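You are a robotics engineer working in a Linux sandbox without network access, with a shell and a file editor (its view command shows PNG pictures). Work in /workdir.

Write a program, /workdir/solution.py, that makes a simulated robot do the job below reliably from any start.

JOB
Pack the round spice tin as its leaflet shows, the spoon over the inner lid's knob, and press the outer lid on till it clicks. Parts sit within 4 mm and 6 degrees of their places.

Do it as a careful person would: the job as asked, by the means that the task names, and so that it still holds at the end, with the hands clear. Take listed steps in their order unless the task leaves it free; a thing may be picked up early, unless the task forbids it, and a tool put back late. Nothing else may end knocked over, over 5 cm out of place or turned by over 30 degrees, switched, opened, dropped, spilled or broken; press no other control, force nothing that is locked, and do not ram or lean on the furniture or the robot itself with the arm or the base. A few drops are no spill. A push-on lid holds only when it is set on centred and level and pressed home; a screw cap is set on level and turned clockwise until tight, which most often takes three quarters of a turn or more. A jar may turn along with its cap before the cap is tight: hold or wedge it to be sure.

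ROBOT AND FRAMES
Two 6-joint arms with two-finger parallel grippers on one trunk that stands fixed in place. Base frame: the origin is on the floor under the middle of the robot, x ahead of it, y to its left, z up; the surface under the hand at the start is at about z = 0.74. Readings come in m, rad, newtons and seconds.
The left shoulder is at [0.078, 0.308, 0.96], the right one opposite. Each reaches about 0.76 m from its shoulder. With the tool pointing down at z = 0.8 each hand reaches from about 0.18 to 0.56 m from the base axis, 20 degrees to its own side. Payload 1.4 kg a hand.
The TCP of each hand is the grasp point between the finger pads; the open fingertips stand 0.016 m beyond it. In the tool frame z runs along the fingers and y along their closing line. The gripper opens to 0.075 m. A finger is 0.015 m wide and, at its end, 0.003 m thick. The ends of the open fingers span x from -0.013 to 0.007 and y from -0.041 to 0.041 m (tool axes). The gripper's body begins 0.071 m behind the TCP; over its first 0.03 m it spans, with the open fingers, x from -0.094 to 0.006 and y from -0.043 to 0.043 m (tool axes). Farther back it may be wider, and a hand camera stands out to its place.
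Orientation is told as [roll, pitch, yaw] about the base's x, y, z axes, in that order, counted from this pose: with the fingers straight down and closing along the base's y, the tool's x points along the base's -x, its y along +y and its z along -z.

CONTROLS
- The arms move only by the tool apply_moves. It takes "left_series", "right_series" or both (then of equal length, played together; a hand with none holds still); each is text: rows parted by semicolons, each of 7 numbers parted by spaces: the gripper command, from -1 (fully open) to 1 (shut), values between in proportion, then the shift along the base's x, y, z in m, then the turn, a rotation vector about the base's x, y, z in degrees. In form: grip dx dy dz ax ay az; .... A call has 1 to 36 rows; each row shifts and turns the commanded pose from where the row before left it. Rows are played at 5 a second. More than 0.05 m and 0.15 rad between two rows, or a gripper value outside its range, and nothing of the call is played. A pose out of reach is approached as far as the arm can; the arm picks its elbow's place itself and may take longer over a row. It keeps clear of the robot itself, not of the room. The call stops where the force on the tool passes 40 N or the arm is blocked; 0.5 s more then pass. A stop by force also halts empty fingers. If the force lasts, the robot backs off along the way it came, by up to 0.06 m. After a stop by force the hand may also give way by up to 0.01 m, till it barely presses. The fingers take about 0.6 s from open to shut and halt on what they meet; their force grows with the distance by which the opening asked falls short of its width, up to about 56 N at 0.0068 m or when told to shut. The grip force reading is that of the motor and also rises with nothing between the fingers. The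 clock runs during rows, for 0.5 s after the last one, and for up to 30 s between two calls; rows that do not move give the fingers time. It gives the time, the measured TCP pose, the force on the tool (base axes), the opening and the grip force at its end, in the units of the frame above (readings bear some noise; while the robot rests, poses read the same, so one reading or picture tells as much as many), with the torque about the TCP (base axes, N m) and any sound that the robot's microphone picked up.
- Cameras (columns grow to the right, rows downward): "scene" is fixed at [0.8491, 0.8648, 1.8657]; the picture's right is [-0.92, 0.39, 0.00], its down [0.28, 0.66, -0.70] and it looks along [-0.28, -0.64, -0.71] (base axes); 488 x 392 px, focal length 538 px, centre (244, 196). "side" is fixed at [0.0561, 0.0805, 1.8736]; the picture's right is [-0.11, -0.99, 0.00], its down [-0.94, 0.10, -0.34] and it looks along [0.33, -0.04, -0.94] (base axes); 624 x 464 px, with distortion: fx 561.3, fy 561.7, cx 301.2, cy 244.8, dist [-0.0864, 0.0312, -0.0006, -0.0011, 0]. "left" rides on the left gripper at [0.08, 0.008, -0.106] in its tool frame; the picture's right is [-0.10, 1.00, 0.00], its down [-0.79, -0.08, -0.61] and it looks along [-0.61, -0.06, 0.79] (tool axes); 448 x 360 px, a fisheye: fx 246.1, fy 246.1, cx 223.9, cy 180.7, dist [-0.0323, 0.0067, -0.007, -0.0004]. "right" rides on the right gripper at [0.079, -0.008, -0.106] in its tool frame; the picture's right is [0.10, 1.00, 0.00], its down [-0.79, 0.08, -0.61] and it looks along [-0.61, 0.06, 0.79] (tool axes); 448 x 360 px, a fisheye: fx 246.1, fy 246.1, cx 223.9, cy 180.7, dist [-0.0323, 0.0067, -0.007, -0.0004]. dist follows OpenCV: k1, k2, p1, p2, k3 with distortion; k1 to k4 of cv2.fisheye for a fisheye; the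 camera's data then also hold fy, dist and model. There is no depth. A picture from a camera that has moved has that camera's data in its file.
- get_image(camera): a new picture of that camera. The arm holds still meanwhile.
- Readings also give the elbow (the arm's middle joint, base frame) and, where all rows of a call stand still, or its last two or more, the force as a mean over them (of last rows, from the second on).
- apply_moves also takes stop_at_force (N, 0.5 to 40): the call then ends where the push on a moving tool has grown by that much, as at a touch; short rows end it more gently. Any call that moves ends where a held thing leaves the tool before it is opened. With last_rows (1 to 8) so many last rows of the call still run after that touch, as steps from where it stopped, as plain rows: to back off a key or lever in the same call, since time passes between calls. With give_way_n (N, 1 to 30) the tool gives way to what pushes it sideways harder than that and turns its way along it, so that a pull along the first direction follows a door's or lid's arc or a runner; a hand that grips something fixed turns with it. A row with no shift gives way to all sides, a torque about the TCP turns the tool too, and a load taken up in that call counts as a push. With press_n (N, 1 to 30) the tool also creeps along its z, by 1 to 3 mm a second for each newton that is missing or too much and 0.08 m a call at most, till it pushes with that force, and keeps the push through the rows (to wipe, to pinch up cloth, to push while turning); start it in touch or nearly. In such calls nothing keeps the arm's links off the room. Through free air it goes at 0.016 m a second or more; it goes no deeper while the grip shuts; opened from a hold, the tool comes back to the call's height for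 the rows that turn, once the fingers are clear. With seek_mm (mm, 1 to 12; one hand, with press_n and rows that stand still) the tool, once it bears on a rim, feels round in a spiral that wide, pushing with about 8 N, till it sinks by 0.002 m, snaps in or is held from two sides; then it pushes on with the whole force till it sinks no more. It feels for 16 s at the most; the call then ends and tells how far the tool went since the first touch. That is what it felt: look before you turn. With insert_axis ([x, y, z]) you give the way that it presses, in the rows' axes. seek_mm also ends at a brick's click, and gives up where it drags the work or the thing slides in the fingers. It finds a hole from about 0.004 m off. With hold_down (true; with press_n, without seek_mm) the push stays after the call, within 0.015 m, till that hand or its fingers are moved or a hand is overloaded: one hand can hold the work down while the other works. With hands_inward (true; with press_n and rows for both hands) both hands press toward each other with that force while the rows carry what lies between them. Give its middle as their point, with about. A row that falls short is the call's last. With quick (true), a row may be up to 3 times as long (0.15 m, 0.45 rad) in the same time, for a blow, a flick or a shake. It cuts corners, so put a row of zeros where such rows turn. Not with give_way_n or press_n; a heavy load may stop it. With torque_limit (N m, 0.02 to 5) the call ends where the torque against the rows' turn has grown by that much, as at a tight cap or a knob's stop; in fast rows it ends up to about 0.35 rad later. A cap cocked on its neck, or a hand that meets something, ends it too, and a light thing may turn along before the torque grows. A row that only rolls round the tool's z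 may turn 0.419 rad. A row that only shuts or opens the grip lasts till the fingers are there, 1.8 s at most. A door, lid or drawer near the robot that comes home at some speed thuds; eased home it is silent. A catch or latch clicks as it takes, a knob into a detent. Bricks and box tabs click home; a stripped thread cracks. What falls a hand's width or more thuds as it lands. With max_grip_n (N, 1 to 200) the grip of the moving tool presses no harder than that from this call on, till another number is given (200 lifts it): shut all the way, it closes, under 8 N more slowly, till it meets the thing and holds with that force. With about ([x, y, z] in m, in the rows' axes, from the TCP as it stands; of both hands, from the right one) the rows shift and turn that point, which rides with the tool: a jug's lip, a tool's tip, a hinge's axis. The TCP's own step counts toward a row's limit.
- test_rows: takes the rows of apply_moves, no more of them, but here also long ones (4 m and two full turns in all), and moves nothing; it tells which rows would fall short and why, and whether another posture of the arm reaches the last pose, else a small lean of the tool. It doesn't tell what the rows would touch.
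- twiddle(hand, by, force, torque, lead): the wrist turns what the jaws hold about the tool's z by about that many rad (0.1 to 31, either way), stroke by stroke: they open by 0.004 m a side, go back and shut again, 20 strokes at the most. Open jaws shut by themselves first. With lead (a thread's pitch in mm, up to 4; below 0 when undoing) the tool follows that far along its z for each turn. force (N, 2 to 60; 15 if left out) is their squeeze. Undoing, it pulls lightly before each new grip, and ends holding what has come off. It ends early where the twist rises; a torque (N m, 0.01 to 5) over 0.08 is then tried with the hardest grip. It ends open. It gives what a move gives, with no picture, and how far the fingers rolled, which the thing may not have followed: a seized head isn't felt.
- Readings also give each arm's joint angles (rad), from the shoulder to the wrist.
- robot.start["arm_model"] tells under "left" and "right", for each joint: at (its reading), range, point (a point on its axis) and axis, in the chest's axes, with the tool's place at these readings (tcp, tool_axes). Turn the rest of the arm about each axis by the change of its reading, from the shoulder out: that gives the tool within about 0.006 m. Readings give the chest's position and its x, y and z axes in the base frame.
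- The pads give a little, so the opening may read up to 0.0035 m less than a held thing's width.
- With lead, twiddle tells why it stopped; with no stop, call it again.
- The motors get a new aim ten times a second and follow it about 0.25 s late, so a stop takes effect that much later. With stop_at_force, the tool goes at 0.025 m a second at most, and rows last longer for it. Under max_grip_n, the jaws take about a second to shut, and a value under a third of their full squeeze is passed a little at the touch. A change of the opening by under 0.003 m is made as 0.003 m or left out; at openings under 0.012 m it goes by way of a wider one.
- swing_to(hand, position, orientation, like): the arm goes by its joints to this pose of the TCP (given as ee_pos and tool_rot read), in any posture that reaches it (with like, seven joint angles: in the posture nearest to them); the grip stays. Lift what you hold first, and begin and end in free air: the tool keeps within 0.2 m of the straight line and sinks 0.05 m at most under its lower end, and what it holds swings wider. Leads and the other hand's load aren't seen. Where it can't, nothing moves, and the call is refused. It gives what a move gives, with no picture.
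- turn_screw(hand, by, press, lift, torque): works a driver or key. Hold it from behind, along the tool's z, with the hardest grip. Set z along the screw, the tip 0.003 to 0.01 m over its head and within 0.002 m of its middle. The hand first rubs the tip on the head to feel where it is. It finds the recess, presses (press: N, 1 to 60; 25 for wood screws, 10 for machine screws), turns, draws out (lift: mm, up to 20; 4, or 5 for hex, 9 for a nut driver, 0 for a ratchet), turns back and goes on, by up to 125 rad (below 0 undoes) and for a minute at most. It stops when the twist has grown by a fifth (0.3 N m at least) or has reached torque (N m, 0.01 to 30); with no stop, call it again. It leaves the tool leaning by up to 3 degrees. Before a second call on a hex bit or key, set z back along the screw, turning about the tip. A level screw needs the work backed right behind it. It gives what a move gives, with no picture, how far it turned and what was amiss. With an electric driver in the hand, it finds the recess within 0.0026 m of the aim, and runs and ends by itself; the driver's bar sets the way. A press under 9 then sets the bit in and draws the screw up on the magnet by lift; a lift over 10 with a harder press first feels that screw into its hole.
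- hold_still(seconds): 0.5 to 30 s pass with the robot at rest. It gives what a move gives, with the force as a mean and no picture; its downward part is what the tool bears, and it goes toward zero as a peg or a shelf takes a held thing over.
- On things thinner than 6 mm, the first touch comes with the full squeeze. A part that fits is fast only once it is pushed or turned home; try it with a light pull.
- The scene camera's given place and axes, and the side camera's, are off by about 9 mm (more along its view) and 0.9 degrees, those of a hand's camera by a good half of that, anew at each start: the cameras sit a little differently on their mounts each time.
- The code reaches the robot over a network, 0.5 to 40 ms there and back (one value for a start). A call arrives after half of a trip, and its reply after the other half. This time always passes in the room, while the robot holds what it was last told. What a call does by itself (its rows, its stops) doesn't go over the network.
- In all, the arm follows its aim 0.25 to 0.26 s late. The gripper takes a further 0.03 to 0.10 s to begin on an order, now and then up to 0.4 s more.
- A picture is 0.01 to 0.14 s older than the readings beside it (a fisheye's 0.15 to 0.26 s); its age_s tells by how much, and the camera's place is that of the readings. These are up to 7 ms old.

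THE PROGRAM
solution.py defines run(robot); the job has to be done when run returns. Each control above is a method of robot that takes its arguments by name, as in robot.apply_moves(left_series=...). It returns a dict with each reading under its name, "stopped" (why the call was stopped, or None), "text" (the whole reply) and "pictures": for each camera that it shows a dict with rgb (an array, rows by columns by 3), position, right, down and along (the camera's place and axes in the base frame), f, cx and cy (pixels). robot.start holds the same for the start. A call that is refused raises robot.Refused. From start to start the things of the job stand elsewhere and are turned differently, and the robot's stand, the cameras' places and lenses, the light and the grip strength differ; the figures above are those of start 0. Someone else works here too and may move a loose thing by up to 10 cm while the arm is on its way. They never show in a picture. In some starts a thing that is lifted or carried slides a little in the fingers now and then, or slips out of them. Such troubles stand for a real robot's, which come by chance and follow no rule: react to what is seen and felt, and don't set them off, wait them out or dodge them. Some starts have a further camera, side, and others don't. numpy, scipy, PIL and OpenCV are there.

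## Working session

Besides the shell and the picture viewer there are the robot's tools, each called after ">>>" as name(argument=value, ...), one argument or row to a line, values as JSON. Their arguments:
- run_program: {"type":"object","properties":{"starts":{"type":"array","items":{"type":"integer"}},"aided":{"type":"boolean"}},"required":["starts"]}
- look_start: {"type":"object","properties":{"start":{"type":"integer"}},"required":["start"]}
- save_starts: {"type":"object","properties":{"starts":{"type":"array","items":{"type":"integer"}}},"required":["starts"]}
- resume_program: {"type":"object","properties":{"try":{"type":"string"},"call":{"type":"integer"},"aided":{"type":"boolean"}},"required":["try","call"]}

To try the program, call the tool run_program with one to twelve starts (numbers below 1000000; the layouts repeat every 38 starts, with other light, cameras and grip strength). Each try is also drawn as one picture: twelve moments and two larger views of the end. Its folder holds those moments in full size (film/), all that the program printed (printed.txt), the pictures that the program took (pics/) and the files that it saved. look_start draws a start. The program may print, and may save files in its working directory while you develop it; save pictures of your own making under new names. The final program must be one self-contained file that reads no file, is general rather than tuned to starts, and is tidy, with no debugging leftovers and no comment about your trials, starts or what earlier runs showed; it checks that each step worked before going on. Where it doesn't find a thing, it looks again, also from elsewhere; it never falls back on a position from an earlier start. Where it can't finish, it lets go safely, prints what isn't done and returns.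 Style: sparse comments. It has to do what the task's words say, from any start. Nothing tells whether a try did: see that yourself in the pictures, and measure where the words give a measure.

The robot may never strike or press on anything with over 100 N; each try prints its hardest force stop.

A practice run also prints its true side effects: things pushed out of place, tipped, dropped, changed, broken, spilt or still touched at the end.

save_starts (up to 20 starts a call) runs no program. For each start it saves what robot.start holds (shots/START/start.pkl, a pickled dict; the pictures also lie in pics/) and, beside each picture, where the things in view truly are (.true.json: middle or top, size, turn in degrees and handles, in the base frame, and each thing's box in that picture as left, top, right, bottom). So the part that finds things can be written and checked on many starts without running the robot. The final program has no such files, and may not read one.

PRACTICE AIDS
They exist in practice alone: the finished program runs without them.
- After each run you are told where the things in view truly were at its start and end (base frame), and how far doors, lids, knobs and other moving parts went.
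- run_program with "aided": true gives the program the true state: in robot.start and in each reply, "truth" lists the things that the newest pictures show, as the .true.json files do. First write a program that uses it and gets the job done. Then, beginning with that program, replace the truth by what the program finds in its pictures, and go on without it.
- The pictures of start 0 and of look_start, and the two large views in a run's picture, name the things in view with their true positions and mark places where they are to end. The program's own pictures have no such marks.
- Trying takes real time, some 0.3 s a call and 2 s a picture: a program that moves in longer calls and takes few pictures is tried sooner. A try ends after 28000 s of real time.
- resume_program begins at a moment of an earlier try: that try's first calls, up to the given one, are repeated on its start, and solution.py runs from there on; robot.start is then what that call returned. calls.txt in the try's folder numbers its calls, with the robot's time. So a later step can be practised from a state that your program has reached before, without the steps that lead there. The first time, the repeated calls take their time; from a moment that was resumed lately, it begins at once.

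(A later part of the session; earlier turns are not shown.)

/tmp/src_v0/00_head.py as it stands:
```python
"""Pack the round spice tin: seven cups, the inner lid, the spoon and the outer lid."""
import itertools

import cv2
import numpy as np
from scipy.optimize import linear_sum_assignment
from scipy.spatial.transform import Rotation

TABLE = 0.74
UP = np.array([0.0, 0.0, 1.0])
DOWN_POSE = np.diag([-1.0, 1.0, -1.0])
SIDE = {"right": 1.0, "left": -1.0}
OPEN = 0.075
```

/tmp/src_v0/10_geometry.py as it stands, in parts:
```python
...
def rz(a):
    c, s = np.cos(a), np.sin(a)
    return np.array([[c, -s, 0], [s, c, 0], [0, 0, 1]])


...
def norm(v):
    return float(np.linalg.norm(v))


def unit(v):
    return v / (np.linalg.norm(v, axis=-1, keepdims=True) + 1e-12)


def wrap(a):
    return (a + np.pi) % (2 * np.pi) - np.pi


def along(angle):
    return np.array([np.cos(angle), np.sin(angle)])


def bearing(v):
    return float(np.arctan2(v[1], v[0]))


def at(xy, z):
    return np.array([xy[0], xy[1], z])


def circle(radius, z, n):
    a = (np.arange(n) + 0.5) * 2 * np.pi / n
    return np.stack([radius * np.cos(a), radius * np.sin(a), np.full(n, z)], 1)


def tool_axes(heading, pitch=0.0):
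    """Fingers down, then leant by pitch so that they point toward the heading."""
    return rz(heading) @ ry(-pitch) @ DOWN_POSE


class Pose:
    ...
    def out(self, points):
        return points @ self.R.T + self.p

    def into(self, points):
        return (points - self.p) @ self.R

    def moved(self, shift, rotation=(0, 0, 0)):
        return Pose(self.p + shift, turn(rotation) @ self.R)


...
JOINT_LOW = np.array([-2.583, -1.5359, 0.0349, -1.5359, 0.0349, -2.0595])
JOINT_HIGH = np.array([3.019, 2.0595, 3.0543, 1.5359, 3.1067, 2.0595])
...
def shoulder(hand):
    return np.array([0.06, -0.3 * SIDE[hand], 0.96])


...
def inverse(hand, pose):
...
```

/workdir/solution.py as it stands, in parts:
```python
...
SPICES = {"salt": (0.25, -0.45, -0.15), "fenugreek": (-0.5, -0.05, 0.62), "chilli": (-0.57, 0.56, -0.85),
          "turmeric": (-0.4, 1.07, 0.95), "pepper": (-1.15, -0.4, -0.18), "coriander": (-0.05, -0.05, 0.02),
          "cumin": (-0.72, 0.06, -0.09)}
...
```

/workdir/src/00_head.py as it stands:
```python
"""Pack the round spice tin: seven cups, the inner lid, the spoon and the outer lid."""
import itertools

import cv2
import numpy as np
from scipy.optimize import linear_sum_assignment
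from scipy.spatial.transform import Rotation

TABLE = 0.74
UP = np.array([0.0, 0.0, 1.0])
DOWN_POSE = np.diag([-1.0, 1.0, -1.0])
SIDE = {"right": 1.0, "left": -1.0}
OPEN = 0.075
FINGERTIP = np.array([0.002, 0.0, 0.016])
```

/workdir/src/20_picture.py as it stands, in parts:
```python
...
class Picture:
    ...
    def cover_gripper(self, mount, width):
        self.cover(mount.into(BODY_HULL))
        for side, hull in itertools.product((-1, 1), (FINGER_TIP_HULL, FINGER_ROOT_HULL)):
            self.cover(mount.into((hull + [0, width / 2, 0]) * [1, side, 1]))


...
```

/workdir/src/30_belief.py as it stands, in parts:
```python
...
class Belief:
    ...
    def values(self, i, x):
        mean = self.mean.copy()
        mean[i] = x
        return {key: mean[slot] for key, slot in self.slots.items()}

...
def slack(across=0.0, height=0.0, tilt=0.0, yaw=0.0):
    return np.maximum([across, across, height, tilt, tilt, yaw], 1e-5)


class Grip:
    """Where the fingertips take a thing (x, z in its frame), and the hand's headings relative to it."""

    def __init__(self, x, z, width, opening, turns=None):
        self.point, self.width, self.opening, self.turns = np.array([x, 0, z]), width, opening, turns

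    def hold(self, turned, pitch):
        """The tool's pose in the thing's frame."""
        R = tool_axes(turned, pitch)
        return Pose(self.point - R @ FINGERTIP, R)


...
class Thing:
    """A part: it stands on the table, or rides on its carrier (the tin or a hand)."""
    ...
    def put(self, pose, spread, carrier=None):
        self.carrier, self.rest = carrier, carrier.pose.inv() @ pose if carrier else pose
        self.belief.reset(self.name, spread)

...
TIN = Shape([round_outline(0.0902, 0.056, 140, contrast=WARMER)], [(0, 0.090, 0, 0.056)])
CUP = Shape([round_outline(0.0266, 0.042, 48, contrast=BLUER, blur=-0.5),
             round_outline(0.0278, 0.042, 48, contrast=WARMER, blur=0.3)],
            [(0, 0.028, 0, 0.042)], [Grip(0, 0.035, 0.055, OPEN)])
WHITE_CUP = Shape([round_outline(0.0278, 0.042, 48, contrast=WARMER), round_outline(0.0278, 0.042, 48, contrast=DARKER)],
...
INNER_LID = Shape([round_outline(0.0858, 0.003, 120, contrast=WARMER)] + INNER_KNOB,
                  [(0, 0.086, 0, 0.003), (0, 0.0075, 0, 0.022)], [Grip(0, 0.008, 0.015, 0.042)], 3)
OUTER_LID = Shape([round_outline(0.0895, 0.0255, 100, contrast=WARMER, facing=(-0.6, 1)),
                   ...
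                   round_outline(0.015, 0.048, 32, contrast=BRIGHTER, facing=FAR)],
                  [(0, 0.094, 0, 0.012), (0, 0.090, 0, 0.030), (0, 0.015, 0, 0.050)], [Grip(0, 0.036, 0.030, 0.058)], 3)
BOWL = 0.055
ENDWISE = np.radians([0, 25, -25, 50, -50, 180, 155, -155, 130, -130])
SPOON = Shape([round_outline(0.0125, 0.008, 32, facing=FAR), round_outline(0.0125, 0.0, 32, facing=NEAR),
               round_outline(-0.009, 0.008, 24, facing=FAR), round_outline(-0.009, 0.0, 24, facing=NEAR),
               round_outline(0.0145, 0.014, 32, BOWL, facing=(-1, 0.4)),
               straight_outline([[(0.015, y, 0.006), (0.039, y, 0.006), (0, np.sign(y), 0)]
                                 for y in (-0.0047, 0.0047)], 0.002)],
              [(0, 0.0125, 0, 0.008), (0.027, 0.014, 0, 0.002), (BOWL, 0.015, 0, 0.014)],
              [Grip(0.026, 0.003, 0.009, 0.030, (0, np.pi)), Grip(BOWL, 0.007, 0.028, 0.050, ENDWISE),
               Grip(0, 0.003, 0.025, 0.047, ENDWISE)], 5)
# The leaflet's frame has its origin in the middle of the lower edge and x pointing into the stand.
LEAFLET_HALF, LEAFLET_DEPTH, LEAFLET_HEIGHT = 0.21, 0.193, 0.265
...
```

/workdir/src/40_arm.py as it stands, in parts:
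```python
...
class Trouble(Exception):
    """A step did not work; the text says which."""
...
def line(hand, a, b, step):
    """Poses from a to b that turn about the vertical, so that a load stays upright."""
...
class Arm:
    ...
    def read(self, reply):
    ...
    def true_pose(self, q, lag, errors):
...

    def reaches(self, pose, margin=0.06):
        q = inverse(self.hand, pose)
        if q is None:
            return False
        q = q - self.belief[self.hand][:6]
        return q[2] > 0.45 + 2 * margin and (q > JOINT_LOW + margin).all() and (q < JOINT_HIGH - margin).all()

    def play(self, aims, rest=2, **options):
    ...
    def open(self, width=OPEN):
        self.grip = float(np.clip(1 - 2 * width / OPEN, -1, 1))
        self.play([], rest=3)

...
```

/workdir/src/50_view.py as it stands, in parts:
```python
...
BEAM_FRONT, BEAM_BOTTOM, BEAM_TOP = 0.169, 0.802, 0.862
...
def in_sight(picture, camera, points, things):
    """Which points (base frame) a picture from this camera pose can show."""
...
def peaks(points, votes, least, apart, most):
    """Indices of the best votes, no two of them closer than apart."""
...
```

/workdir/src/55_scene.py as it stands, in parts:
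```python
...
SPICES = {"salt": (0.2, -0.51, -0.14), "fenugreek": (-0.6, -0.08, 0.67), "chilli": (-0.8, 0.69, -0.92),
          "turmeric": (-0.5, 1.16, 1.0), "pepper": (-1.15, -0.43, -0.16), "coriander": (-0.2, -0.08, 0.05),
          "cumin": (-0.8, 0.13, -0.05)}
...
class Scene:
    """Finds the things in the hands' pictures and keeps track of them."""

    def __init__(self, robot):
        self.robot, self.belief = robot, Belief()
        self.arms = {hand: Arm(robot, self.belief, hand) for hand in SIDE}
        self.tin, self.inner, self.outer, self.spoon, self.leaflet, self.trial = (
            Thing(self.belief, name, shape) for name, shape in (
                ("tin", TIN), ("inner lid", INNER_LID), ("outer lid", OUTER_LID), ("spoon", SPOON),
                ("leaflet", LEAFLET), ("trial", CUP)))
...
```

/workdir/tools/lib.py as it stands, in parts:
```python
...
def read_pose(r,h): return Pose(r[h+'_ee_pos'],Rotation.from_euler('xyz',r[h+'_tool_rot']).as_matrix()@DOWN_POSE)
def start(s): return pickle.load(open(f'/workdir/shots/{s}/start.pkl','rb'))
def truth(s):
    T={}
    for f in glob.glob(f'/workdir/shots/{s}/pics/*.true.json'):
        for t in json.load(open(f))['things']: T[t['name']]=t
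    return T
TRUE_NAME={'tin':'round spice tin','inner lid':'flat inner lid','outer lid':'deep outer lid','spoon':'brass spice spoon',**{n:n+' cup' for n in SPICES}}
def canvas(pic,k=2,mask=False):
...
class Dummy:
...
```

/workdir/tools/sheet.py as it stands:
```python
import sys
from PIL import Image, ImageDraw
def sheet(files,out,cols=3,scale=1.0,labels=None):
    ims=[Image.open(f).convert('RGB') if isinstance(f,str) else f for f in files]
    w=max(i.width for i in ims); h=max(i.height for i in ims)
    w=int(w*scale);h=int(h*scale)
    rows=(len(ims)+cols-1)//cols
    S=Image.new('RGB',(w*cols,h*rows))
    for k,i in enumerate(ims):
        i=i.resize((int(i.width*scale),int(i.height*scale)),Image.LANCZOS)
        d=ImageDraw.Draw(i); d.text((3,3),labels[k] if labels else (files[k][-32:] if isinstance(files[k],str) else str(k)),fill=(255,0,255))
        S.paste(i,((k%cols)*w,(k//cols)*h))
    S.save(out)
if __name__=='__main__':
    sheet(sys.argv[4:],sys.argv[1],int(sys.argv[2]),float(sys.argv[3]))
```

```bash
cd /workdir/tools && cat > t_joint.py <<'EOF'
from lib import *
np.set_printoptions(precision=1,suppress=True,linewidth=220,floatmode='fixed',formatter={'float':lambda v:'%6.1f'%v})
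def series(run,h='right'):
    L=pickle.load(open(f'/workdir/runs/{run}/log.pkl','rb')); aim=read_pose(L[0][2],h); out=[]
    for i,(n,k,r) in enumerate(L):
        if h+'_series' not in k: continue
        rows=np.array([[float(v) for v in row.split()] for row in k[h+'_series'].split(';')]); a0=aim
        for row in rows: aim=aim.moved(row[1:4],np.radians(row[4:]))
        P=read_pose(r,h)
        if r['stopped'] or 'out of reach' in r['text']: aim=P
        out.append((i,a0,aim,P,r,len(rows)))
    return out
if __name__=='__main__':
    S=series(sys.argv[1]); a,b=int(sys.argv[2]),int(sys.argv[3]); last=None
    for i,a0,aim,P,r,n in S:
        q0,qc,q=inverse('right',a0),inverse('right',aim),inverse('right',P)
        if a<=i<=b and last is not None and q0 is not None and qc is not None and q is not None:
            print('%3d %2d dcmd'%(i,n),(qc-q0)*1000,'dq',(q-last)*1000,'err',(qc-q)*1000)
        last=q
EOF
python3 t_joint.py 008_start2 8 142
```

```text
  8  8 dcmd [ 524.9 -301.4  482.0 -403.8  119.9 -205.2] dq [ 519.2 -297.0  475.5 -385.1  111.6 -187.4] err [   2.2   -9.6    4.6   -8.9   15.3   -8.2]
 10 16 dcmd [  94.6  777.6 -1264.8  795.9 -254.5 -1534.7] dq [  96.8  768.0 -1260.2  787.1 -239.2 -1542.9] err [   0.0    0.0    0.0    0.0    0.0    0.0]
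 12 12 dcmd [ 141.4 -675.4 1489.7 -1200.2    1.6  926.1] dq [ 137.2 -665.5 1482.2 -1190.0  -12.2  908.0] err [   4.2  -10.0    7.5  -10.3   13.8   18.2]
 14  4 dcmd [  -2.6   33.2   29.8  -69.1    1.4   -7.2] dq [  -1.5   34.4   27.0  -68.4   -0.4    0.7] err [   3.1  -11.2   10.3  -10.9   15.6   10.3]
 16  5 dcmd [   0.4   73.6   34.5 -111.2    1.4    0.1] dq [  -0.8   72.9   23.6  -96.6    0.4    1.1] err [   4.3  -10.5   21.2  -25.5   16.6    9.3]
 18  7 dcmd [   0.0    0.0    0.0    0.0    0.0    0.0] dq [   2.9    0.6    5.7  -12.4    1.8   -1.8] err [   1.4  -11.1   15.6  -13.1   14.8   11.0]
 19  8 dcmd [  -0.3 -210.2 -158.9  377.4    0.1    1.2] dq [  -2.4 -188.1 -137.3  362.5    0.7   -2.3] err [   3.5  -33.2   -6.0    1.8   14.3   14.6]
 21  8 dcmd [-349.4  494.0 -599.3  116.1   -7.5    1.2] dq [-345.6  474.1 -628.8  149.7   -0.0    1.5] err [  -0.3  -13.2   23.5  -31.9    6.8   14.4]
 22  3 dcmd [  -0.0    0.9   -0.3    1.1   -0.0    0.1] dq [   1.7    1.7    1.8   -3.7    2.2    0.6] err [  -2.0  -14.1   21.5  -27.0    4.6   13.8]
 23  3 dcmd [  -3.5    3.2   -7.0    3.9   -1.1   -3.2] dq [  -3.2    3.2   -0.8   -1.6    1.6    1.7] err [  -2.2  -14.1   15.3  -21.5    1.8    8.9]
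 24  3 dcmd [  -0.9    2.1   -6.7    4.7   -0.3   -0.8] dq [   0.1    1.9   -4.0    2.1    0.0    0.1] err [  -3.3  -13.9   12.6  -19.0    1.5    8.0]
 26  3 dcmd [   3.4   -0.3    0.5   -1.1    0.2    2.9] dq [   0.3    0.3   -1.7    1.4    0.1    0.3] err [  -0.1  -14.4   14.7  -21.5    1.7   10.6]
 27  3 dcmd [   3.0   -0.7   -1.6    2.2    1.0    2.9] dq [  -1.2    0.8   -3.4    2.9   -2.3   -1.1] err [   4.1  -15.9   16.5  -22.2    5.0   14.6]
 28  3 dcmd [   2.9   -1.6    0.5    0.9    1.0    2.8] dq [   3.3   -0.6    0.4    1.2   -0.1   -0.7] err [   3.7  -16.9   16.6  -22.5    6.2   18.2]
 30  5 dcmd [   1.6   22.4   31.3  -55.1   -2.4    0.2] dq [   0.7   16.0   23.9  -48.0    0.2   -0.1] err [   4.6  -10.5   23.9  -29.5    3.6   18.5]
 31  3 dcmd [   3.1    0.1   12.7  -13.3    1.2    3.1] dq [   1.8    1.1   18.7  -21.7   -1.9    0.8] err [   5.9  -11.5   17.9  -21.1    6.7   20.8]
 33  3 dcmd [  -0.2    0.3    1.2   -2.3   -0.6    0.2] dq [   2.2    1.7   -2.8    2.7    2.1    5.9] err [   3.5  -13.0   21.9  -26.1    4.0   15.1]
 35  5 dcmd [  -0.8   28.9   29.0  -59.8    1.1   -0.2] dq [   0.7   23.3   32.5  -60.8    0.2   -1.1] err [   2.0   -7.4   18.4  -25.2    4.9   16.0]
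 37  4 dcmd [  -0.1   28.9   18.5  -46.0   -0.2    0.3] dq [  -0.5   26.3   20.6  -48.9    0.3    1.4] err [   2.4   -4.7   16.3  -22.3    4.3   14.8]
 39  4 dcmd [  -0.7   19.5   12.6  -35.5   -0.6    0.2] dq [   0.6   20.0    5.5  -26.4   -0.5   -1.3] err [   1.2   -5.2   23.5  -31.4    4.2   16.3]
 40  3 dcmd [  -1.7   -1.4    6.1   -4.5   -0.4   -1.6] dq [  -0.1    0.7    1.4   -4.0   -1.2   -0.0] err [  -0.5   -7.3   28.1  -31.9    5.0   14.7]
 41  3 dcmd [  -2.1   -2.7    7.5   -4.7   -0.6   -2.0] dq [  -4.6    1.5   -0.8   -0.5   -2.6    1.3] err [   2.0  -11.5   36.5  -36.1    6.9   11.4]
 42  3 dcmd [  -0.8   -2.9    7.0   -4.1   -0.1   -0.6] dq [  -0.9   -1.9    4.3   -5.4   -0.5   -0.8] err [   2.1  -12.5   39.2  -34.7    7.4   11.6]
 43  3 dcmd [  -0.5   -3.4    8.0   -4.5   -0.1   -0.4] dq [   0.8   -7.4   16.7  -20.5    3.1    0.1] err [   0.8   -8.6   30.5  -18.7    4.2   11.0]
 45  3 dcmd [   0.0    0.0    0.0    0.0    0.0    0.0] dq [   1.5   -1.5    6.7   -1.2    0.5    0.3] err [  -0.6   -7.1   23.8  -17.5    3.8   10.7]
 46 10 dcmd [  -0.5 -104.4 -139.6  248.3    1.9    0.0] dq [  -2.3  -77.1 -117.0  227.3   -1.5   -1.1] err [   1.2  -34.3    1.2    3.5    7.2   11.8]
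 48  3 dcmd [   0.0    0.0    0.0    0.0    0.0    0.0] dq [   0.1    1.2   -7.6    7.4    0.1    0.1] err [   1.1  -35.5    8.8   -3.9    7.1   11.8]
 49 11 dcmd [ 516.1 -162.2  436.6 -290.9    5.9    1.8] dq [ 514.9 -191.0  427.6 -274.5   -3.6   -1.0] err [   2.2   -6.7   17.7  -20.4   16.5   14.6]
 51  4 dcmd [  -1.4   33.0   18.9  -54.3    1.9    0.5] dq [  -1.4   30.5   15.5  -47.8   -0.6   -1.3] err [   2.2   -4.1   21.1  -26.8   19.0   16.4]
 52  3 dcmd [  -1.4   -1.4    7.4   -5.7   -0.5   -1.4] dq [  -0.4   -0.0   10.1   -8.2    0.7    1.4] err [   1.2   -5.5   18.4  -24.3   17.8   13.5]
 54  5 dcmd [  -0.2   60.7   26.4  -89.1    0.7    0.6] dq [   0.1   61.3   22.9  -84.2    0.0    0.1] err [   0.9   -6.1   21.8  -29.2   18.5   14.0]
 56  7 dcmd [   0.0    0.0    0.0    0.0    0.0    0.0] dq [  -0.8    1.2    4.6   -6.9    2.0    0.2] err [   1.7   -7.3   17.2  -22.3   16.5   13.8]
 57  9 dcmd [   3.0 -186.9 -159.3  351.7    0.9    2.6] dq [   2.1 -161.7 -142.1  335.7    2.8    0.3] err [   2.6  -32.5    0.0   -6.3   14.5   16.2]
 59  9 dcmd [-466.6  480.6 -670.7  388.5 -347.9 -970.8] dq [-461.3  448.5 -693.1  413.5 -310.3 -958.5] err [  -2.7   -0.4   22.4  -31.3  -23.1    3.9]
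 60  3 dcmd [   0.1    0.6    0.8    1.4    0.4   -1.3] dq [  -0.2   -0.2    7.4   -5.8   -1.9   -0.8] err [  -2.3    0.5   15.9  -24.1  -20.8    3.4]
 61  3 dcmd [   2.6    6.8    2.2  -10.0    0.4    2.7] dq [   2.4    8.7    1.1   -8.9    1.8    0.2] err [  -2.1   -1.5   16.9  -25.2  -22.2    6.0]
 62  3 dcmd [   2.1   -0.1   -0.2   -0.6    0.3    2.2] dq [   0.3   -0.6    1.7   -1.9   -1.8   -0.5] err [  -0.4   -0.9   15.0  -23.8  -20.1    8.7]
 64  3 dcmd [  -2.2    1.5   -1.6   -1.9  -17.9    2.1] dq [   0.4    7.8   -4.1    3.1  -13.4    1.0] err [  -3.0   -7.2   17.5  -28.9  -24.5    9.8]
 65  3 dcmd [   0.3    2.4  -17.1   14.7    0.9    0.2] dq [   0.2    3.5   -6.4    2.7    0.0    0.3] err [  -3.0   -8.3    6.7  -17.0  -23.7    9.7]
 66  3 dcmd [   0.0   -2.3   -8.6   11.0    0.2   -0.0] dq [  -0.3   -3.0   -2.7   -0.7   -0.8   -1.0] err [  -2.6   -7.6    0.8   -5.3  -22.7   10.7]
 68  4 dcmd [  -1.0   17.6   35.3  -51.6   -2.4   -0.4] dq [  -1.3   14.3   16.5  -30.5   -4.6   -1.6] err [  -2.3   -4.2   19.6  -26.4  -20.5   11.9]
 69  3 dcmd [  -1.3   -1.8   22.1  -19.8    0.2   -1.5] dq [  -0.8    0.4   26.0  -19.0    0.3    0.6] err [  -2.9   -6.3   15.7  -27.1  -20.6    9.8]
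 70  3 dcmd [  -0.8    5.3  -11.7    6.8    0.1   -1.0] dq [   1.3    8.2   -7.4    3.4   -0.2   -0.2] err [  -5.0   -9.2   11.4  -23.7  -20.4    9.0]
 71  3 dcmd [  -1.4    1.0  -17.0   16.5   -0.0   -1.6] dq [   1.4    2.0  -16.9    8.8   -4.2   -3.5] err [  -7.8  -10.1   11.4  -16.0  -16.2   10.9]
 72  3 dcmd [  -3.4   -6.0   10.1   -2.7   -0.2   -3.7] dq [  -3.1    0.1   -1.8    2.2   -0.1   -1.2] err [  -8.1  -16.2   23.3  -20.9  -16.3    8.4]
 74  3 dcmd [  -0.7    1.6   -3.2    1.3   -1.6   -0.2] dq [  -4.5   -1.1    6.8   -6.1   -2.2    0.4] err [  -4.2  -13.5   13.3  -13.5  -15.7    7.7]
 75  3 dcmd [   1.0   -4.6    7.2   -2.9    0.3    1.0] dq [   1.9   -0.4    4.0   -4.1    0.4   -0.8] err [  -5.2  -17.6   16.5  -12.3  -15.7    9.5]
 76  3 dcmd [   0.4   -4.1    5.3   -1.2    0.2    0.3] dq [  -1.2   -0.1    0.2    0.0   -0.0   -0.2] err [  -3.6  -21.6   21.5  -13.6  -15.5   10.1]
 77  3 dcmd [   0.8   -4.1    5.2   -1.5    0.2    0.8] dq [  -0.3   -1.5   10.8   -0.8   -1.5    0.5] err [  -2.5  -24.2   16.0  -14.2  -13.8   10.4]
 78  3 dcmd [   0.5    4.1  -22.1   17.9    0.2    0.5] dq [   4.1    0.7   -6.5   10.8    1.7    0.5] err [  -6.2  -20.8    0.3   -7.1  -15.3   10.4]
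 80  5 dcmd [  -1.2   21.1   33.3  -55.4   -1.8    0.1] dq [  -2.4    6.9   14.5  -41.7   -2.4    1.6] err [  -5.0   -6.6   19.0  -20.9  -14.6    8.8]
 81  3 dcmd [  -1.1    5.0   23.9  -28.3   -0.0   -1.3] dq [  -0.7   -0.0   29.7  -32.4   -0.6   -1.6] err [  -5.3   -1.5   13.3  -16.7  -14.1    9.1]
 83  4 dcmd [  -1.2   21.3   22.4  -43.9   -0.6   -0.6] dq [  -3.0   26.0   15.3  -33.5   -2.0   -1.0] err [  -3.5   -6.2   20.4  -27.1  -12.6    9.5]
 85  4 dcmd [  -0.9   18.9   11.6  -29.6    0.1   -0.5] dq [   0.4   12.8   21.9  -38.9    0.1   -0.0] err [  -4.8   -0.1   10.1  -17.7  -12.6    9.0]
 86  3 dcmd [  -1.6    4.0   -5.4    2.0   -0.2   -1.9] dq [  -0.0    1.6   -2.4    2.0    1.5    1.5] err [  -6.5    2.3    7.0  -17.7  -14.3    5.6]
 87  3 dcmd [  -1.1    4.4   -7.1    3.2   -0.1   -1.3] dq [  -0.1    4.5   -4.8    2.3   -0.7   -5.4] err [  -7.5    2.2    4.7  -16.9  -13.7    9.7]
 88  3 dcmd [  -1.0    2.3   -4.4    2.6   -0.1   -1.3] dq [  -0.8    0.9   -2.2    1.6   -0.1   -0.9] err [  -7.7    3.6    2.5  -15.9  -13.6    9.3]
 90  3 dcmd [   0.0    0.0    0.0    0.0    0.0    0.0] dq [  -0.3   -0.1    0.7   -1.3    0.2    1.8] err [  -7.4    3.8    1.8  -14.6  -13.9    7.5]
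 91 10 dcmd [   4.7 -102.1 -129.0  232.8    1.6    4.6] dq [   0.4  -68.2 -117.3  208.5   -1.5   -1.0] err [  -3.1  -30.1   -9.9    9.7  -10.8   13.2]
 93  3 dcmd [   0.0    0.0    0.0    0.0    0.0    0.0] dq [  -0.2    0.6   -6.8    3.7    0.4   -1.2] err [  -2.9  -30.7   -3.1    6.0  -11.2   14.3]
 94 12 dcmd [ 562.5  -80.9  299.1 -427.0  362.9  975.0] dq [ 557.5 -109.9  270.0 -389.3  336.9  968.1] err [   2.1   -1.8   25.9  -31.6   14.8   21.2]
 96  4 dcmd [   1.1   26.3   33.3  -60.9    4.3   -2.6] dq [  -0.2   25.0   33.7  -60.7   -0.2   -0.1] err [   3.3   -0.6   25.5  -31.8   19.3   18.7]
 98  5 dcmd [  -0.3   43.2   29.4  -74.4   -0.7   -0.3] dq [   0.3   48.6   24.7  -71.3    0.2    0.2] err [   2.7   -5.9   30.2  -34.9   18.4   18.2]
 99  3 dcmd [   0.7   -4.0    9.3   -4.5    0.2    0.7] dq [   0.7   -1.1   11.6   -5.4   -0.7   -0.4] err [   2.8   -8.8   27.9  -34.0   19.3   19.4]
100  3 dcmd [   0.0   -2.8   -4.0    6.8   -0.1    0.1] dq [  -0.7    0.2   -0.3    0.2   -0.2   -0.6] err [   3.5  -11.8   24.3  -27.4   19.4   20.1]
101  3 dcmd [   0.1   -2.8   -4.0    6.9   -0.0    0.2] dq [   0.2   -0.4    0.2    0.1    0.1    0.2] err [   3.4  -14.2   20.0  -20.6   19.3   20.1]
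102  3 dcmd [   0.1   -2.5   -4.0    6.6   -0.0    0.1] dq [   0.9    0.3   -0.9    0.6    0.3    0.8] err [   2.6  -17.0   16.9  -14.7   19.0   19.4]
103  3 dcmd [  -0.0   -2.5   -4.0    6.5   -0.1    0.0] dq [   0.0   -0.2   -0.1    0.3    0.0    0.0] err [   2.6  -19.3   13.1   -8.5   18.9   19.4]
104  3 dcmd [  -0.0   -2.3   -3.9    6.3   -0.1    0.0] dq [  -0.1   -0.9    0.5    4.4    0.3   -0.2] err [   2.6  -20.8    8.6   -6.6   18.5   19.6]
106  7 dcmd [   0.0    0.0    0.0    0.0    0.0    0.0] dq [   2.0   -0.9   -5.2    6.8    3.4    3.8] err [   0.6  -19.9   13.9  -13.3   15.2   15.9]
107  8 dcmd [  -0.9 -112.9 -149.9  264.0   -2.2   -1.1] dq [  -4.4  -97.5 -136.3  254.9   -0.2    0.0] err [   4.2  -35.3    0.3   -4.3   13.2   14.7]
109 11 dcmd [-604.6  178.8 -217.0   80.8   -7.1   -6.4] dq [-604.2  157.1 -231.9   97.7    4.3   -5.5] err [   3.7  -13.5   15.2  -21.2    1.7   13.8]
110  3 dcmd [  -0.3    1.0    1.1    1.1    0.1    0.2] dq [   0.5    0.5   -4.6    4.2   -1.4   -1.4] err [   2.9  -13.1   20.8  -24.4    3.2   15.4]
111  3 dcmd [   0.9    5.6  -12.1    6.5    0.3    0.9] dq [   1.0    7.0   -6.8   -0.5    2.3    0.9] err [   2.8  -14.5   15.5  -17.4    1.2   15.4]
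112  3 dcmd [   0.4   -2.1   -7.4    9.5    0.2    0.4] dq [  -0.5    5.5  -20.5   19.1   -2.3    1.3] err [   3.7  -22.0   28.6  -27.1    3.6   14.5]
114  3 dcmd [   5.0    1.4   -0.8    2.2   -0.2    1.6] dq [   3.6   -1.0    6.2   -5.3    0.2    0.6] err [   5.1  -19.7   21.7  -19.6    3.3   15.5]
115  3 dcmd [   3.7   -3.0    4.3   -1.6    1.3    3.9] dq [   4.2   -2.9    4.2   -2.2   -0.6   -1.7] err [   4.6  -19.8   21.7  -19.1    5.1   21.1]
116  3 dcmd [   1.3   -1.1    0.9    0.0    0.6    1.5] dq [   1.9    1.4   -1.8    1.3    1.2    3.7] err [   4.0  -22.3   24.4  -20.3    4.5   19.0]
118  5 dcmd [  -1.9   16.0   35.8  -52.9    2.3   -1.2] dq [  -3.6    1.8   39.7  -43.5   -0.0    0.5] err [   5.7   -8.1   20.6  -29.7    6.9   17.3]
119  3 dcmd [  -1.6   10.4   -1.8   -8.8   -0.5   -1.4] dq [   1.6   14.9   -3.5   -6.3   -1.4    0.5] err [   2.4  -12.6   22.2  -32.2    7.8   15.5]
120  3 dcmd [  -2.8    4.7  -11.3    6.5   -0.9   -2.5] dq [  -2.8    7.0  -11.5    2.6   -0.4   -0.7] err [   2.4  -14.9   22.5  -28.3    7.4   13.6]
121  3 dcmd [  -1.7   -4.3    5.2   -0.8   -0.5   -1.4] dq [   0.2   -0.4    0.7   -0.2   -2.0    0.1] err [   0.6  -18.9   27.0  -28.9    8.8   12.1]
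122  3 dcmd [  -2.3   -4.1    4.8   -0.7   -0.7   -2.1] dq [  -0.7   -0.4    0.3   -0.0    1.8   -0.7] err [  -1.0  -22.5   31.5  -29.5    6.3   10.7]
124  3 dcmd [  -1.2    0.4   -1.1   -0.9    0.6   -0.4] dq [  -0.4   -0.6   11.3  -10.8    0.4    1.5] err [  -1.7  -21.6   19.1  -19.7    6.4    8.7]
125  3 dcmd [  -2.4   -3.0  -10.9   14.2   -0.8   -2.2] dq [  -4.9   -1.1    1.1    2.2   -2.1   -0.9] err [   0.7  -23.5    7.1   -7.7    7.7    7.4]
126  3 dcmd [   0.6   -0.7  -14.8   15.6    0.1    0.6] dq [   1.2    2.3  -26.8   26.3    2.2    0.1] err [   0.1  -26.5   19.1  -18.5    5.6    7.9]
128  5 dcmd [   0.1   18.6   39.4  -58.5   -1.1    0.5] dq [   0.3    1.3   29.1  -40.3   -1.0   -0.5] err [  -0.0   -9.2   29.4  -36.7    5.5    8.9]
129  3 dcmd [   0.7    8.5   29.1  -37.8    0.2    0.7] dq [  -1.1    4.9   38.4  -47.2   -1.2   -2.9] err [   1.8   -5.6   20.1  -27.3    6.9   12.4]
131  4 dcmd [   0.5   21.3   22.8  -44.3   -0.2   -0.1] dq [   2.1   27.6   14.8  -38.6    2.4    0.0] err [   0.1  -12.0   28.0  -33.0    4.4   12.3]
132  3 dcmd [   1.3   -2.2    3.3   -1.4    0.4    1.3] dq [  -1.8   -0.9    2.6   -2.6   -2.0    0.2] err [   3.2  -13.3   28.7  -31.8    6.8   13.4]
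133  3 dcmd [   1.5   -1.9    2.4   -0.6    0.5    1.5] dq [   3.7   -1.1    2.1   -1.0    0.2    0.7] err [   1.0  -14.1   29.1  -31.4    7.0   14.2]
135  4 dcmd [   1.6   16.1   13.3  -30.3    0.0    0.7] dq [   1.2   12.8   15.2  -32.2    2.0    1.3] err [   1.3  -10.8   27.2  -29.6    5.1   13.6]
136  3 dcmd [   1.2   -2.0    4.7   -2.9    0.4    1.3] dq [  -0.1   -0.3    1.4   -1.1   -0.0   -0.1] err [   2.6  -12.5   30.5  -31.4    5.5   15.0]
137  3 dcmd [   1.2   -1.6    3.5   -1.9    0.4    1.3] dq [   0.5   -0.4    0.7   -0.4    0.2    0.5] err [   3.3  -13.8   33.3  -32.9    5.7   15.7]
139  3 dcmd [   0.0    0.0    0.0    0.0    0.0    0.0] dq [  -0.4   -0.1    2.6   -8.4   -0.9   -1.2] err [   3.7  -13.7   30.7  -24.5    6.6   16.9]
140 10 dcmd [  -3.4  -82.2 -144.2  232.9   -1.2   -1.5] dq [  -2.4  -62.3 -113.1  206.7   -1.6   -1.1] err [   2.6  -33.6   -0.3    1.7    7.0   16.5]
```

```bash
cd /workdir && cat > src/60_plan.py <<'EOF'

# ---------------------------------------------------------------- planning

# Sections of a finger in the tool frame: z, front and back in x, thickness.
FINGER_SECTIONS = np.array([[16, -3.5, 7.3, 2.6], [8, -11.2, 6.8, 4.4], [0, -17.7, 6.3, 6.2], [-8, -23, 5.8, 8],
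                            [-24, -34, 5, 15.7], [-52, -78, 5, 27], [-62, -92, 5, 27]]) / 1000
HAND_BODY = np.array([*itertools.product(np.linspace(-94, 6, 5), np.linspace(-48, 48, 4), [-69]),
                      *itertools.product((-100, 20), (-50, 50), (-110, -190)),
                      *itertools.product((50, 66, 96), (-22, 0, 22), (-95, -125))]) / 1000
WORK_EDGE = 0.39
TRAVEL_HEIGHT = 0.072
PITCHES = np.radians([-20, -10, 0, 8, 16, 24, 32, 40, 48, 56])
HEADINGS = np.radians(np.arange(-110, 111, 10))
RELAY_COST = 3.0

Carry = collections.namedtuple("Carry", "cost arm grip pitch turned yaw spot")


def hand_points(opening):
    z = -np.sort(-np.r_[np.arange(0.016, -0.024, -0.004), np.linspace(-0.024, -0.062, 6)])
    front, back, thickness = (np.interp(-z, -FINGER_SECTIONS[:, 0], FINGER_SECTIONS[:, k]) for k in (1, 2, 3))
    finger = np.vstack([np.c_[front + k * (back - front), opening / 2 + outer * thickness, z]
                        for k, outer in ((0, 0), (0, 1), (0.5, 1), (1, 1))])
    return np.vstack([finger, finger * [1, -1, 1], HAND_BODY])


def underside(shape):
    return np.vstack([circle(radius, 0.0, 12) + [x, 0, 0] for x, radius, _, _ in shape.solids])


def upright(thing):
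    pose = thing.pose
    return Pose(pose.p, rz(bearing(pose.R[:, 0]) if thing.shape is SPOON else 0.0))


class Room:
    """What stands in a hand's way, each thing taken as solid down to the table."""

    def __init__(self, scene, without=None):
        things = [t for t in scene.things if t.known and t is not without and not isinstance(t.carrier, Arm)
                  and (t.carrier or not t.doubted)]
        self.solids = np.array([[*t.pose.out(np.array([x, 0, top])), radius, t.shape is TIN]
                                for t in things for x, radius, _, top in t.shape.solids]).reshape(-1, 5)
        self.leaflet = scene.leaflet.pose if scene.leaflet.known else None

    def clearance(self, points, centre=None):
        """The least gap around each set of points; about a centre inside the tin, that is hollow."""
        x, y, z = np.moveaxis(points, -1, 0)
        gap = np.minimum(np.maximum(x - BEAM_FRONT, z - BEAM_TOP), np.maximum(WORK_EDGE - y, z - TABLE - 0.06))
        for *middle, top, radius, hollow in self.solids:
            across = np.hypot(x - middle[0], y - middle[1]) - radius
            if hollow and centre is not None and norm(centre - middle) < radius:
                across = -across - 0.002
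            gap = np.minimum(gap, np.maximum(across, z - top))
        if self.leaflet:
            x, y, z = np.moveaxis(self.leaflet.into(points), -1, 0)
            slope = (z * LEAFLET_DEPTH - x * LEAFLET_HEIGHT) / np.hypot(LEAFLET_DEPTH, LEAFLET_HEIGHT)
            gap = np.minimum(gap, np.max([np.abs(y) - LEAFLET_HALF, slope, z - LEAFLET_HEIGHT], 0) - 0.008)
        return gap.min(-1)

    def gaps(self, poses, points, centre=None):
        return self.clearance(np.array([pose.out(points) for pose in poses]), centre)


def ways(arm, room, pose, grips, fine=False):
    """The cost and the turn of each way to hold a thing at this pose. Round things count the best turn alone."""
    outward, best = bearing(pose.p - shoulder(arm.hand)), {}
    for grip in grips:
        holds = []
        for pitch, turned in itertools.product(PITCHES, outward + HEADINGS if grip.turns is None else grip.turns):
            tool = pose @ grip.hold(turned, pitch)
            cost = arm.strain(tool) + ((pitch - 0.15) / (0.25 if fine else 0.5)) ** 2
            if cost < np.inf:
                holds.append((cost + arm.strain(tool.moved(TRAVEL_HEIGHT * UP)) / 2, pitch, turned, tool))
        if holds:
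            points = hand_points(grip.width + 0.005 if fine else grip.opening)
            gaps = room.gaps([tool for *_, tool in holds], points, pose.p[:2])
            for (cost, pitch, turned, _), gap in zip(holds, gaps + (0.006 if fine else 0.0)):
                cost += 30 * np.exp(-gap / 0.003) + 2 * np.exp(-gap / 0.012) + grip.cost
                key = grip, pitch, None if grip.turns is None else turned
                if gap > 0.002 and cost < best.get(key, (np.inf,))[0]:
                    best[key] = cost, turned
    return best


def link(arm, here, there, goal, spot=None):
    """The cheapest carry between two sets of ways."""
    carries = [Carry(here[key][0] + there[key][0], arm, key[0], key[1], here[key][1],
                     bearing(goal.R[:, 0]) + (there[key][1] if key[2] is None else 0.0), spot)
               for key in here if key in there]
    return min(carries, key=lambda carry: carry.cost, default=Carry(np.inf, *[None] * 6))


def free_spots(room, thing, arm, count):
    """Roomy places on the table that this arm and the right one reach with ease."""
    x, y = np.meshgrid(np.arange(0.27, 0.58, 0.015), np.arange(-0.44, 0.24, 0.015))
    places = np.stack([x.ravel(), y.ravel(), np.full(x.size, TABLE)], 1)
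    gap = room.clearance(places[:, None] + circle(min(thing.shape.radius, 0.095), 0.0, 16))
    stretch = sum((np.linalg.norm((places - shoulder(hand))[:, :2], axis=1) - 0.38) ** 2 for hand in {arm.hand, "right"})
    votes = np.where(gap > 0.015, 10 + np.minimum(gap, 0.06) / 0.02 - stretch / 0.01, -1)
    return places[peaks(places, votes, 0, 0.05, count)]


def plan_carry(scene, thing, goal):
    """How to bring a thing to its goal in the tin: at once with the right hand, or by way of a free spot."""
    right, room, shape = scene.arms["right"], Room(scene, thing), thing.shape
    packed = thing.carrier is scene.tin
    at_goal = ways(right, room, goal, shape.grips[:1], fine=True)
    here = {arm: ways(arm, room, upright(thing), shape.grips, packed) for arm in scene.arms.values()}
    best = link(right, here[right], at_goal, goal)
    for arm in here:
        if min([cost for cost, _ in here[arm].values()], default=np.inf) + RELAY_COST > best.cost:
            continue
        for spot in free_spots(room, thing, arm, 4):
            outward = bearing(spot - shoulder("right"))
            for yaw in outward + np.radians([0, 45, -45, 90, -90]) if shape is SPOON else [0.0]:
                pose = Pose(spot - at(along(yaw) * BOWL / 2 * (shape is SPOON), 0), rz(yaw))
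                first = link(arm, here[arm], ways(arm, room, pose, shape.grips), pose, pose.p)
                second = link(right, ways(right, room, pose, shape.grips[:1]), at_goal, goal)
                if first.cost + second.cost + RELAY_COST < best.cost:
                    best = first._replace(cost=first.cost + second.cost + RELAY_COST)
    if best.cost == np.inf:
        raise Trouble("no hand can get at it")
    return best


def plan_route(scene, arm, goal):
    """Poses that lead to the goal: straight up, over all that stands about, and straight down."""
    points, room, best = hand_points(arm.width), Room(scene), (-np.inf, None)
    if arm.load:
        points = np.vstack([points, arm.pose.into(arm.load.pose.out(underside(arm.load.shape)))])
    home = np.array([0.40, -0.15 * SIDE[arm.hand]])
    for height, detour in itertools.product(TRAVEL_HEIGHT + np.array([0, 0.02, 0.05, 0.09, 0.13]), (0, 0.4, 1)):
        a, b = (pose.moved(max(0, TABLE + height - pose.out(points)[:, 2].min()) * UP) for pose in (arm.target, goal))
        straight = line(arm.hand, a, b, 0.02)
        middle = straight[(len(straight) - 1) // 2]
        middle = middle.moved(at(home - middle.p[:2], 0) * detour)
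        path = line(arm.hand, a, middle, 0.02) + line(arm.hand, middle, b, 0.02)
        if all(arm.strain(pose, 0.02) < np.inf for pose in path):
            gaps = room.gaps([arm.target, goal] + path, points)
            if gaps[2:].min() > best[0] + 0.002:
                best = gaps[2:].min(), [a, middle, b, goal]
            if best[0] > min(0.013, max(0.004, gaps[:2].min() - 0.002)):
                break
    if best[0] < 0:
        raise Trouble(f"there is no clear way for the {arm.hand} hand")
    return best[1]


def visible_share(scene, arm, tool, thing):
    points = thing.pose.out(underside(thing.shape) + thing.shape.height * UP * 0.8)
    return in_sight(scene.pictures[arm.hand], tool @ arm.mount, points, []).mean()


def plan_viewpoint(scene, arm, point, turned=0.0, distance=0.24):
    """A pose from which the camera sees the point from above, clear of the fingers; None if there is none."""
    room, points, outward = Room(scene), hand_points(OPEN), bearing(point - shoulder(arm.hand))
    ahead, best = arm.mount.out(distance * unit(np.array([0, -0.33, 1]))), (np.inf, None)
    for heading, pitch in itertools.product(HEADINGS[1::2], np.radians([-10, 0, 12, 24])):
        R = tool_axes(outward + heading, pitch)
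        tool = Pose(point - R @ ahead, R)
        cost = arm.strain(tool) + 2 * (heading - turned) ** 2 + (pitch / 0.3) ** 2
        if cost < best[0] and room.gaps([tool], points)[0] > 0.02:
            shown = in_sight(scene.pictures[arm.hand], tool @ arm.mount, point + circle(0.03, 0.0, 8), [])
            best = min(best, (cost + 30 * (1 - shown.mean()), tool), key=lambda option: option[0])
    return best[1]
EOF
python3 - <<'EOF'
import re
def sub(f,a,b,n=1):
    s=open(f).read(); assert s.count(a)>=1,(f,a); open(f,'w').write(s.replace(a,b) if n==0 else s.replace(a,b,n))
sub('src/00_head.py','import itertools','import collections\nimport itertools')
sub('src/30_belief.py','''    def __init__(self, x, z, width, opening, turns=None):
        self.point, self.width, self.opening, self.turns = np.array([x, 0, z]), width, opening, turns
''','''    def __init__(self, x, z, width, opening, force, turns=None, cost=0.0):
        self.point, self.width, self.opening, self.force = np.array([x, 0, z]), width, opening, force
        self.turns, self.cost = turns, cost
''')
sub('src/30_belief.py','Grip(0, 0.035, 0.055, OPEN)','Grip(0, 0.035, 0.055, OPEN, 30)')
sub('src/30_belief.py','Grip(0, 0.008, 0.015, 0.042)','Grip(0, 0.008, 0.015, 0.042, 45)')
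sub('src/30_belief.py','Grip(0, 0.036, 0.030, 0.058)','Grip(0, 0.036, 0.030, 0.058, 56)')
sub('src/30_belief.py','''[Grip(0.026, 0.003, 0.009, 0.030, (0, np.pi)), Grip(BOWL, 0.007, 0.028, 0.050, ENDWISE),
               Grip(0, 0.003, 0.025, 0.047, ENDWISE)], 5)''','''[Grip(0.026, 0.002, 0.009, 0.030, 45, [0.0]), Grip(0.026, 0.002, 0.009, 0.030, 45, [np.pi]),
               Grip(BOWL, 0.006, 0.028, 0.050, 30, ENDWISE, 1.5), Grip(0, 0.002, 0.025, 0.047, 30, ENDWISE, 1.0)], 5)''')
sub('src/40_arm.py','''    def reaches(self, pose, margin=0.06):
        q = inverse(self.hand, pose)
        if q is None:
            return False
        q = q - self.belief[self.hand][:6]
        return q[2] > 0.45 + 2 * margin and (q > JOINT_LOW + margin).all() and (q < JOINT_HIGH - margin).all()
''','''    def strain(self, pose, margin=0.06):
        """How awkward a pose is for the joints; infinite if it is out of reach."""
        q = inverse(self.hand, pose)
        if q is None:
            return np.inf
        q = q - self.belief[self.hand][:6]
        play = np.r_[np.minimum(q - JOINT_LOW, JOINT_HIGH - q), (q[2] - 0.45) / 2]
        if play.min() < margin:
            return np.inf
        return float((np.maximum(0.25 - play, 0) ** 2).sum() / 0.01 + (q[5] / 1.5) ** 2 + ((q[4] - np.pi / 2) / 0.6) ** 2)
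''')
EOF
cat > tools/t_plan.py <<'EOF'
from lib import *
ORDER=list(SPICES)
def world_scene(s):
    T=truth(s); S=Scene(Dummy(start(s)))
    for h,a in S.arms.items(): p=Picture(start(s)['pictures'][h]); p.cover_gripper(a.mount,a.width); S.__dict__.setdefault('pictures',{})[h]=p
    for t in S.things: t.put(true_pose(t.name,T[TRUE_NAME[t.name]]),slack())
    for n in SPICES:
        c=Thing(S.belief,n,CUP); c.put(true_pose(n,T[TRUE_NAME[n]]),slack()); S.things.append(c); S.cups.append(c); S.spices[n]=c
    L=T.get('spice tin leaflet')
    if L:
        yaw=wrap(2*np.radians(L['yaw']+90))/2 if abs(wrap(2*np.radians(L['yaw']))/2)>np.pi/4 else wrap(2*np.radians(L['yaw']))/2
        S.leaflet.put(Pose(at(np.array(L['centre'][:2])-.0965*along(yaw),TABLE),rz(yaw)),slack())
    return S
if __name__=='__main__':
  DELTA=np.radians(float(sys.argv[1]))
  for s in map(int,sys.argv[2:]) if sys.argv[2:] else range(38):
    S=world_scene(s); t0=time.time(); out=bearing(S.tin.pose.p-shoulder('right')); txt=[]; tot=0
    ang={n:out+DELTA+np.radians(60*(6-k)) for k,n in enumerate(ORDER)}
    for n in ORDER+['inner lid','spoon','outer lid']:
        t=S.spices.get(n) or {x.name:x for x in S.things}[n]
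        z={'inner lid':.046,'spoon':.049,'outer lid':.045}.get(n,.004)
        goal=Pose(at(S.tin.xy+(.058*along(ang[n]) if n in ORDER[1:] else 0),TABLE+z),rz(ang['coriander'] if n=='spoon' else 0))
        w=n[:3]+':'
        for k in range(3):
            try:
                c=plan_carry(S,t,goal); a=c.arm
                for b in S.arms.values(): b.target=Pose([.28,-.41*SIDE[b.hand],.98],tool_axes(-.45*SIDE[b.hand]))
                tool=upright(t)@c.grip.hold(c.turned,c.pitch); a.width=c.grip.opening; plan_route(S,a,tool.moved(.055*UP))
                vis=visible_share(S,a,tool.moved(.055*UP),t)
                if vis<.5: w+='(blind%s)'%('!' if plan_viewpoint(S,a,t.pose.p+t.shape.height*UP) is None else '')
                dest=Pose(goal.p if c.spot is None else c.spot,rz(c.yaw))@c.grip.hold(c.turned if t.shape is SPOON else 0,c.pitch)
                a.q=inverse(a.hand,tool.moved(.072*UP)); a.target=a.pose; a.width=c.grip.width; t.put(Pose(t.pose.p+.072*UP+a.pose.p-tool.moved(.072*UP).p,t.pose.R),slack(),a); a.load=t
                r=plan_route(S,a,dest.moved((.02 if n in('inner lid','spoon','outer lid') and c.spot is None else .065)*UP)); a.load=None
            except Trouble as e: w+='FAIL '+str(e); S.arms['right'].load=S.arms['left'].load=None; break
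            w+='%s%d/%.0f '%(a.hand[0].upper() if c.spot is not None else '',np.degrees(c.pitch),c.cost)
            if c.spot is None: tot+=c.cost; break
            t.put(Pose(c.spot,rz(c.yaw)),slack())
        t.put(goal,slack(),S.tin); txt.append(w)
    print(s,'%.0fs %.0f'%(time.time()-t0,tot),''.join(txt))
EOF
cd tools && python3 t_plan.py -15 0 4 27 33 18 34
```

```text
0 5s 36 sal:16/1 fen:L24/7 16/3 chi:L16/6 8/2 tur:16/2 pep:L0/8 8/4 cor:L8/6 16/3 cum:24/10 inn:8/1 spo:16/6 out:24/3 
4 5s 37 sal:16/1 fen:32/7 chi:0/3 tur:24/4 pep:24/6 cor:L16/6 16/3 cum:L8/9 8/6 inn:8/1 spo:R-20/18 0/5 out:16/1 
27 5s 35 sal:8/0 fen:24/4 chi:L8/6 0/2 tur:16/3 pep:(blind)L0/9 16/5 cor:32/5 cum:L8/9 0/6 inn:8/2 spo:-10/7 out:16/1 
33 6s 35 sal:24/2 fen:L16/7 16/3 chi:(blind)L0/7 16/3 tur:(blind)0/3 pep:0/5 cor:24/4 cum:L8/9 0/6 inn:0/3 spo:L8/9 0/5 out:8/0 
18 6s 28 sal:L8/3 8/0 fen:16/3 chi:L8/5 8/2 tur:L16/5 0/2 pep:8/5 cor:L48/10 16/3 cum:L8/10 16/7 inn:8/1 spo:L8/9 8/5 out:R48/8 8/0 
34 5s 35 sal:24/2 fen:24/4 chi:L16/6 8/3 tur:0/2 pep:8/4 cor:16/5 cum:L8/10 16/7 inn:8/1 spo:L-20/13 8/4 out:24/2 
```

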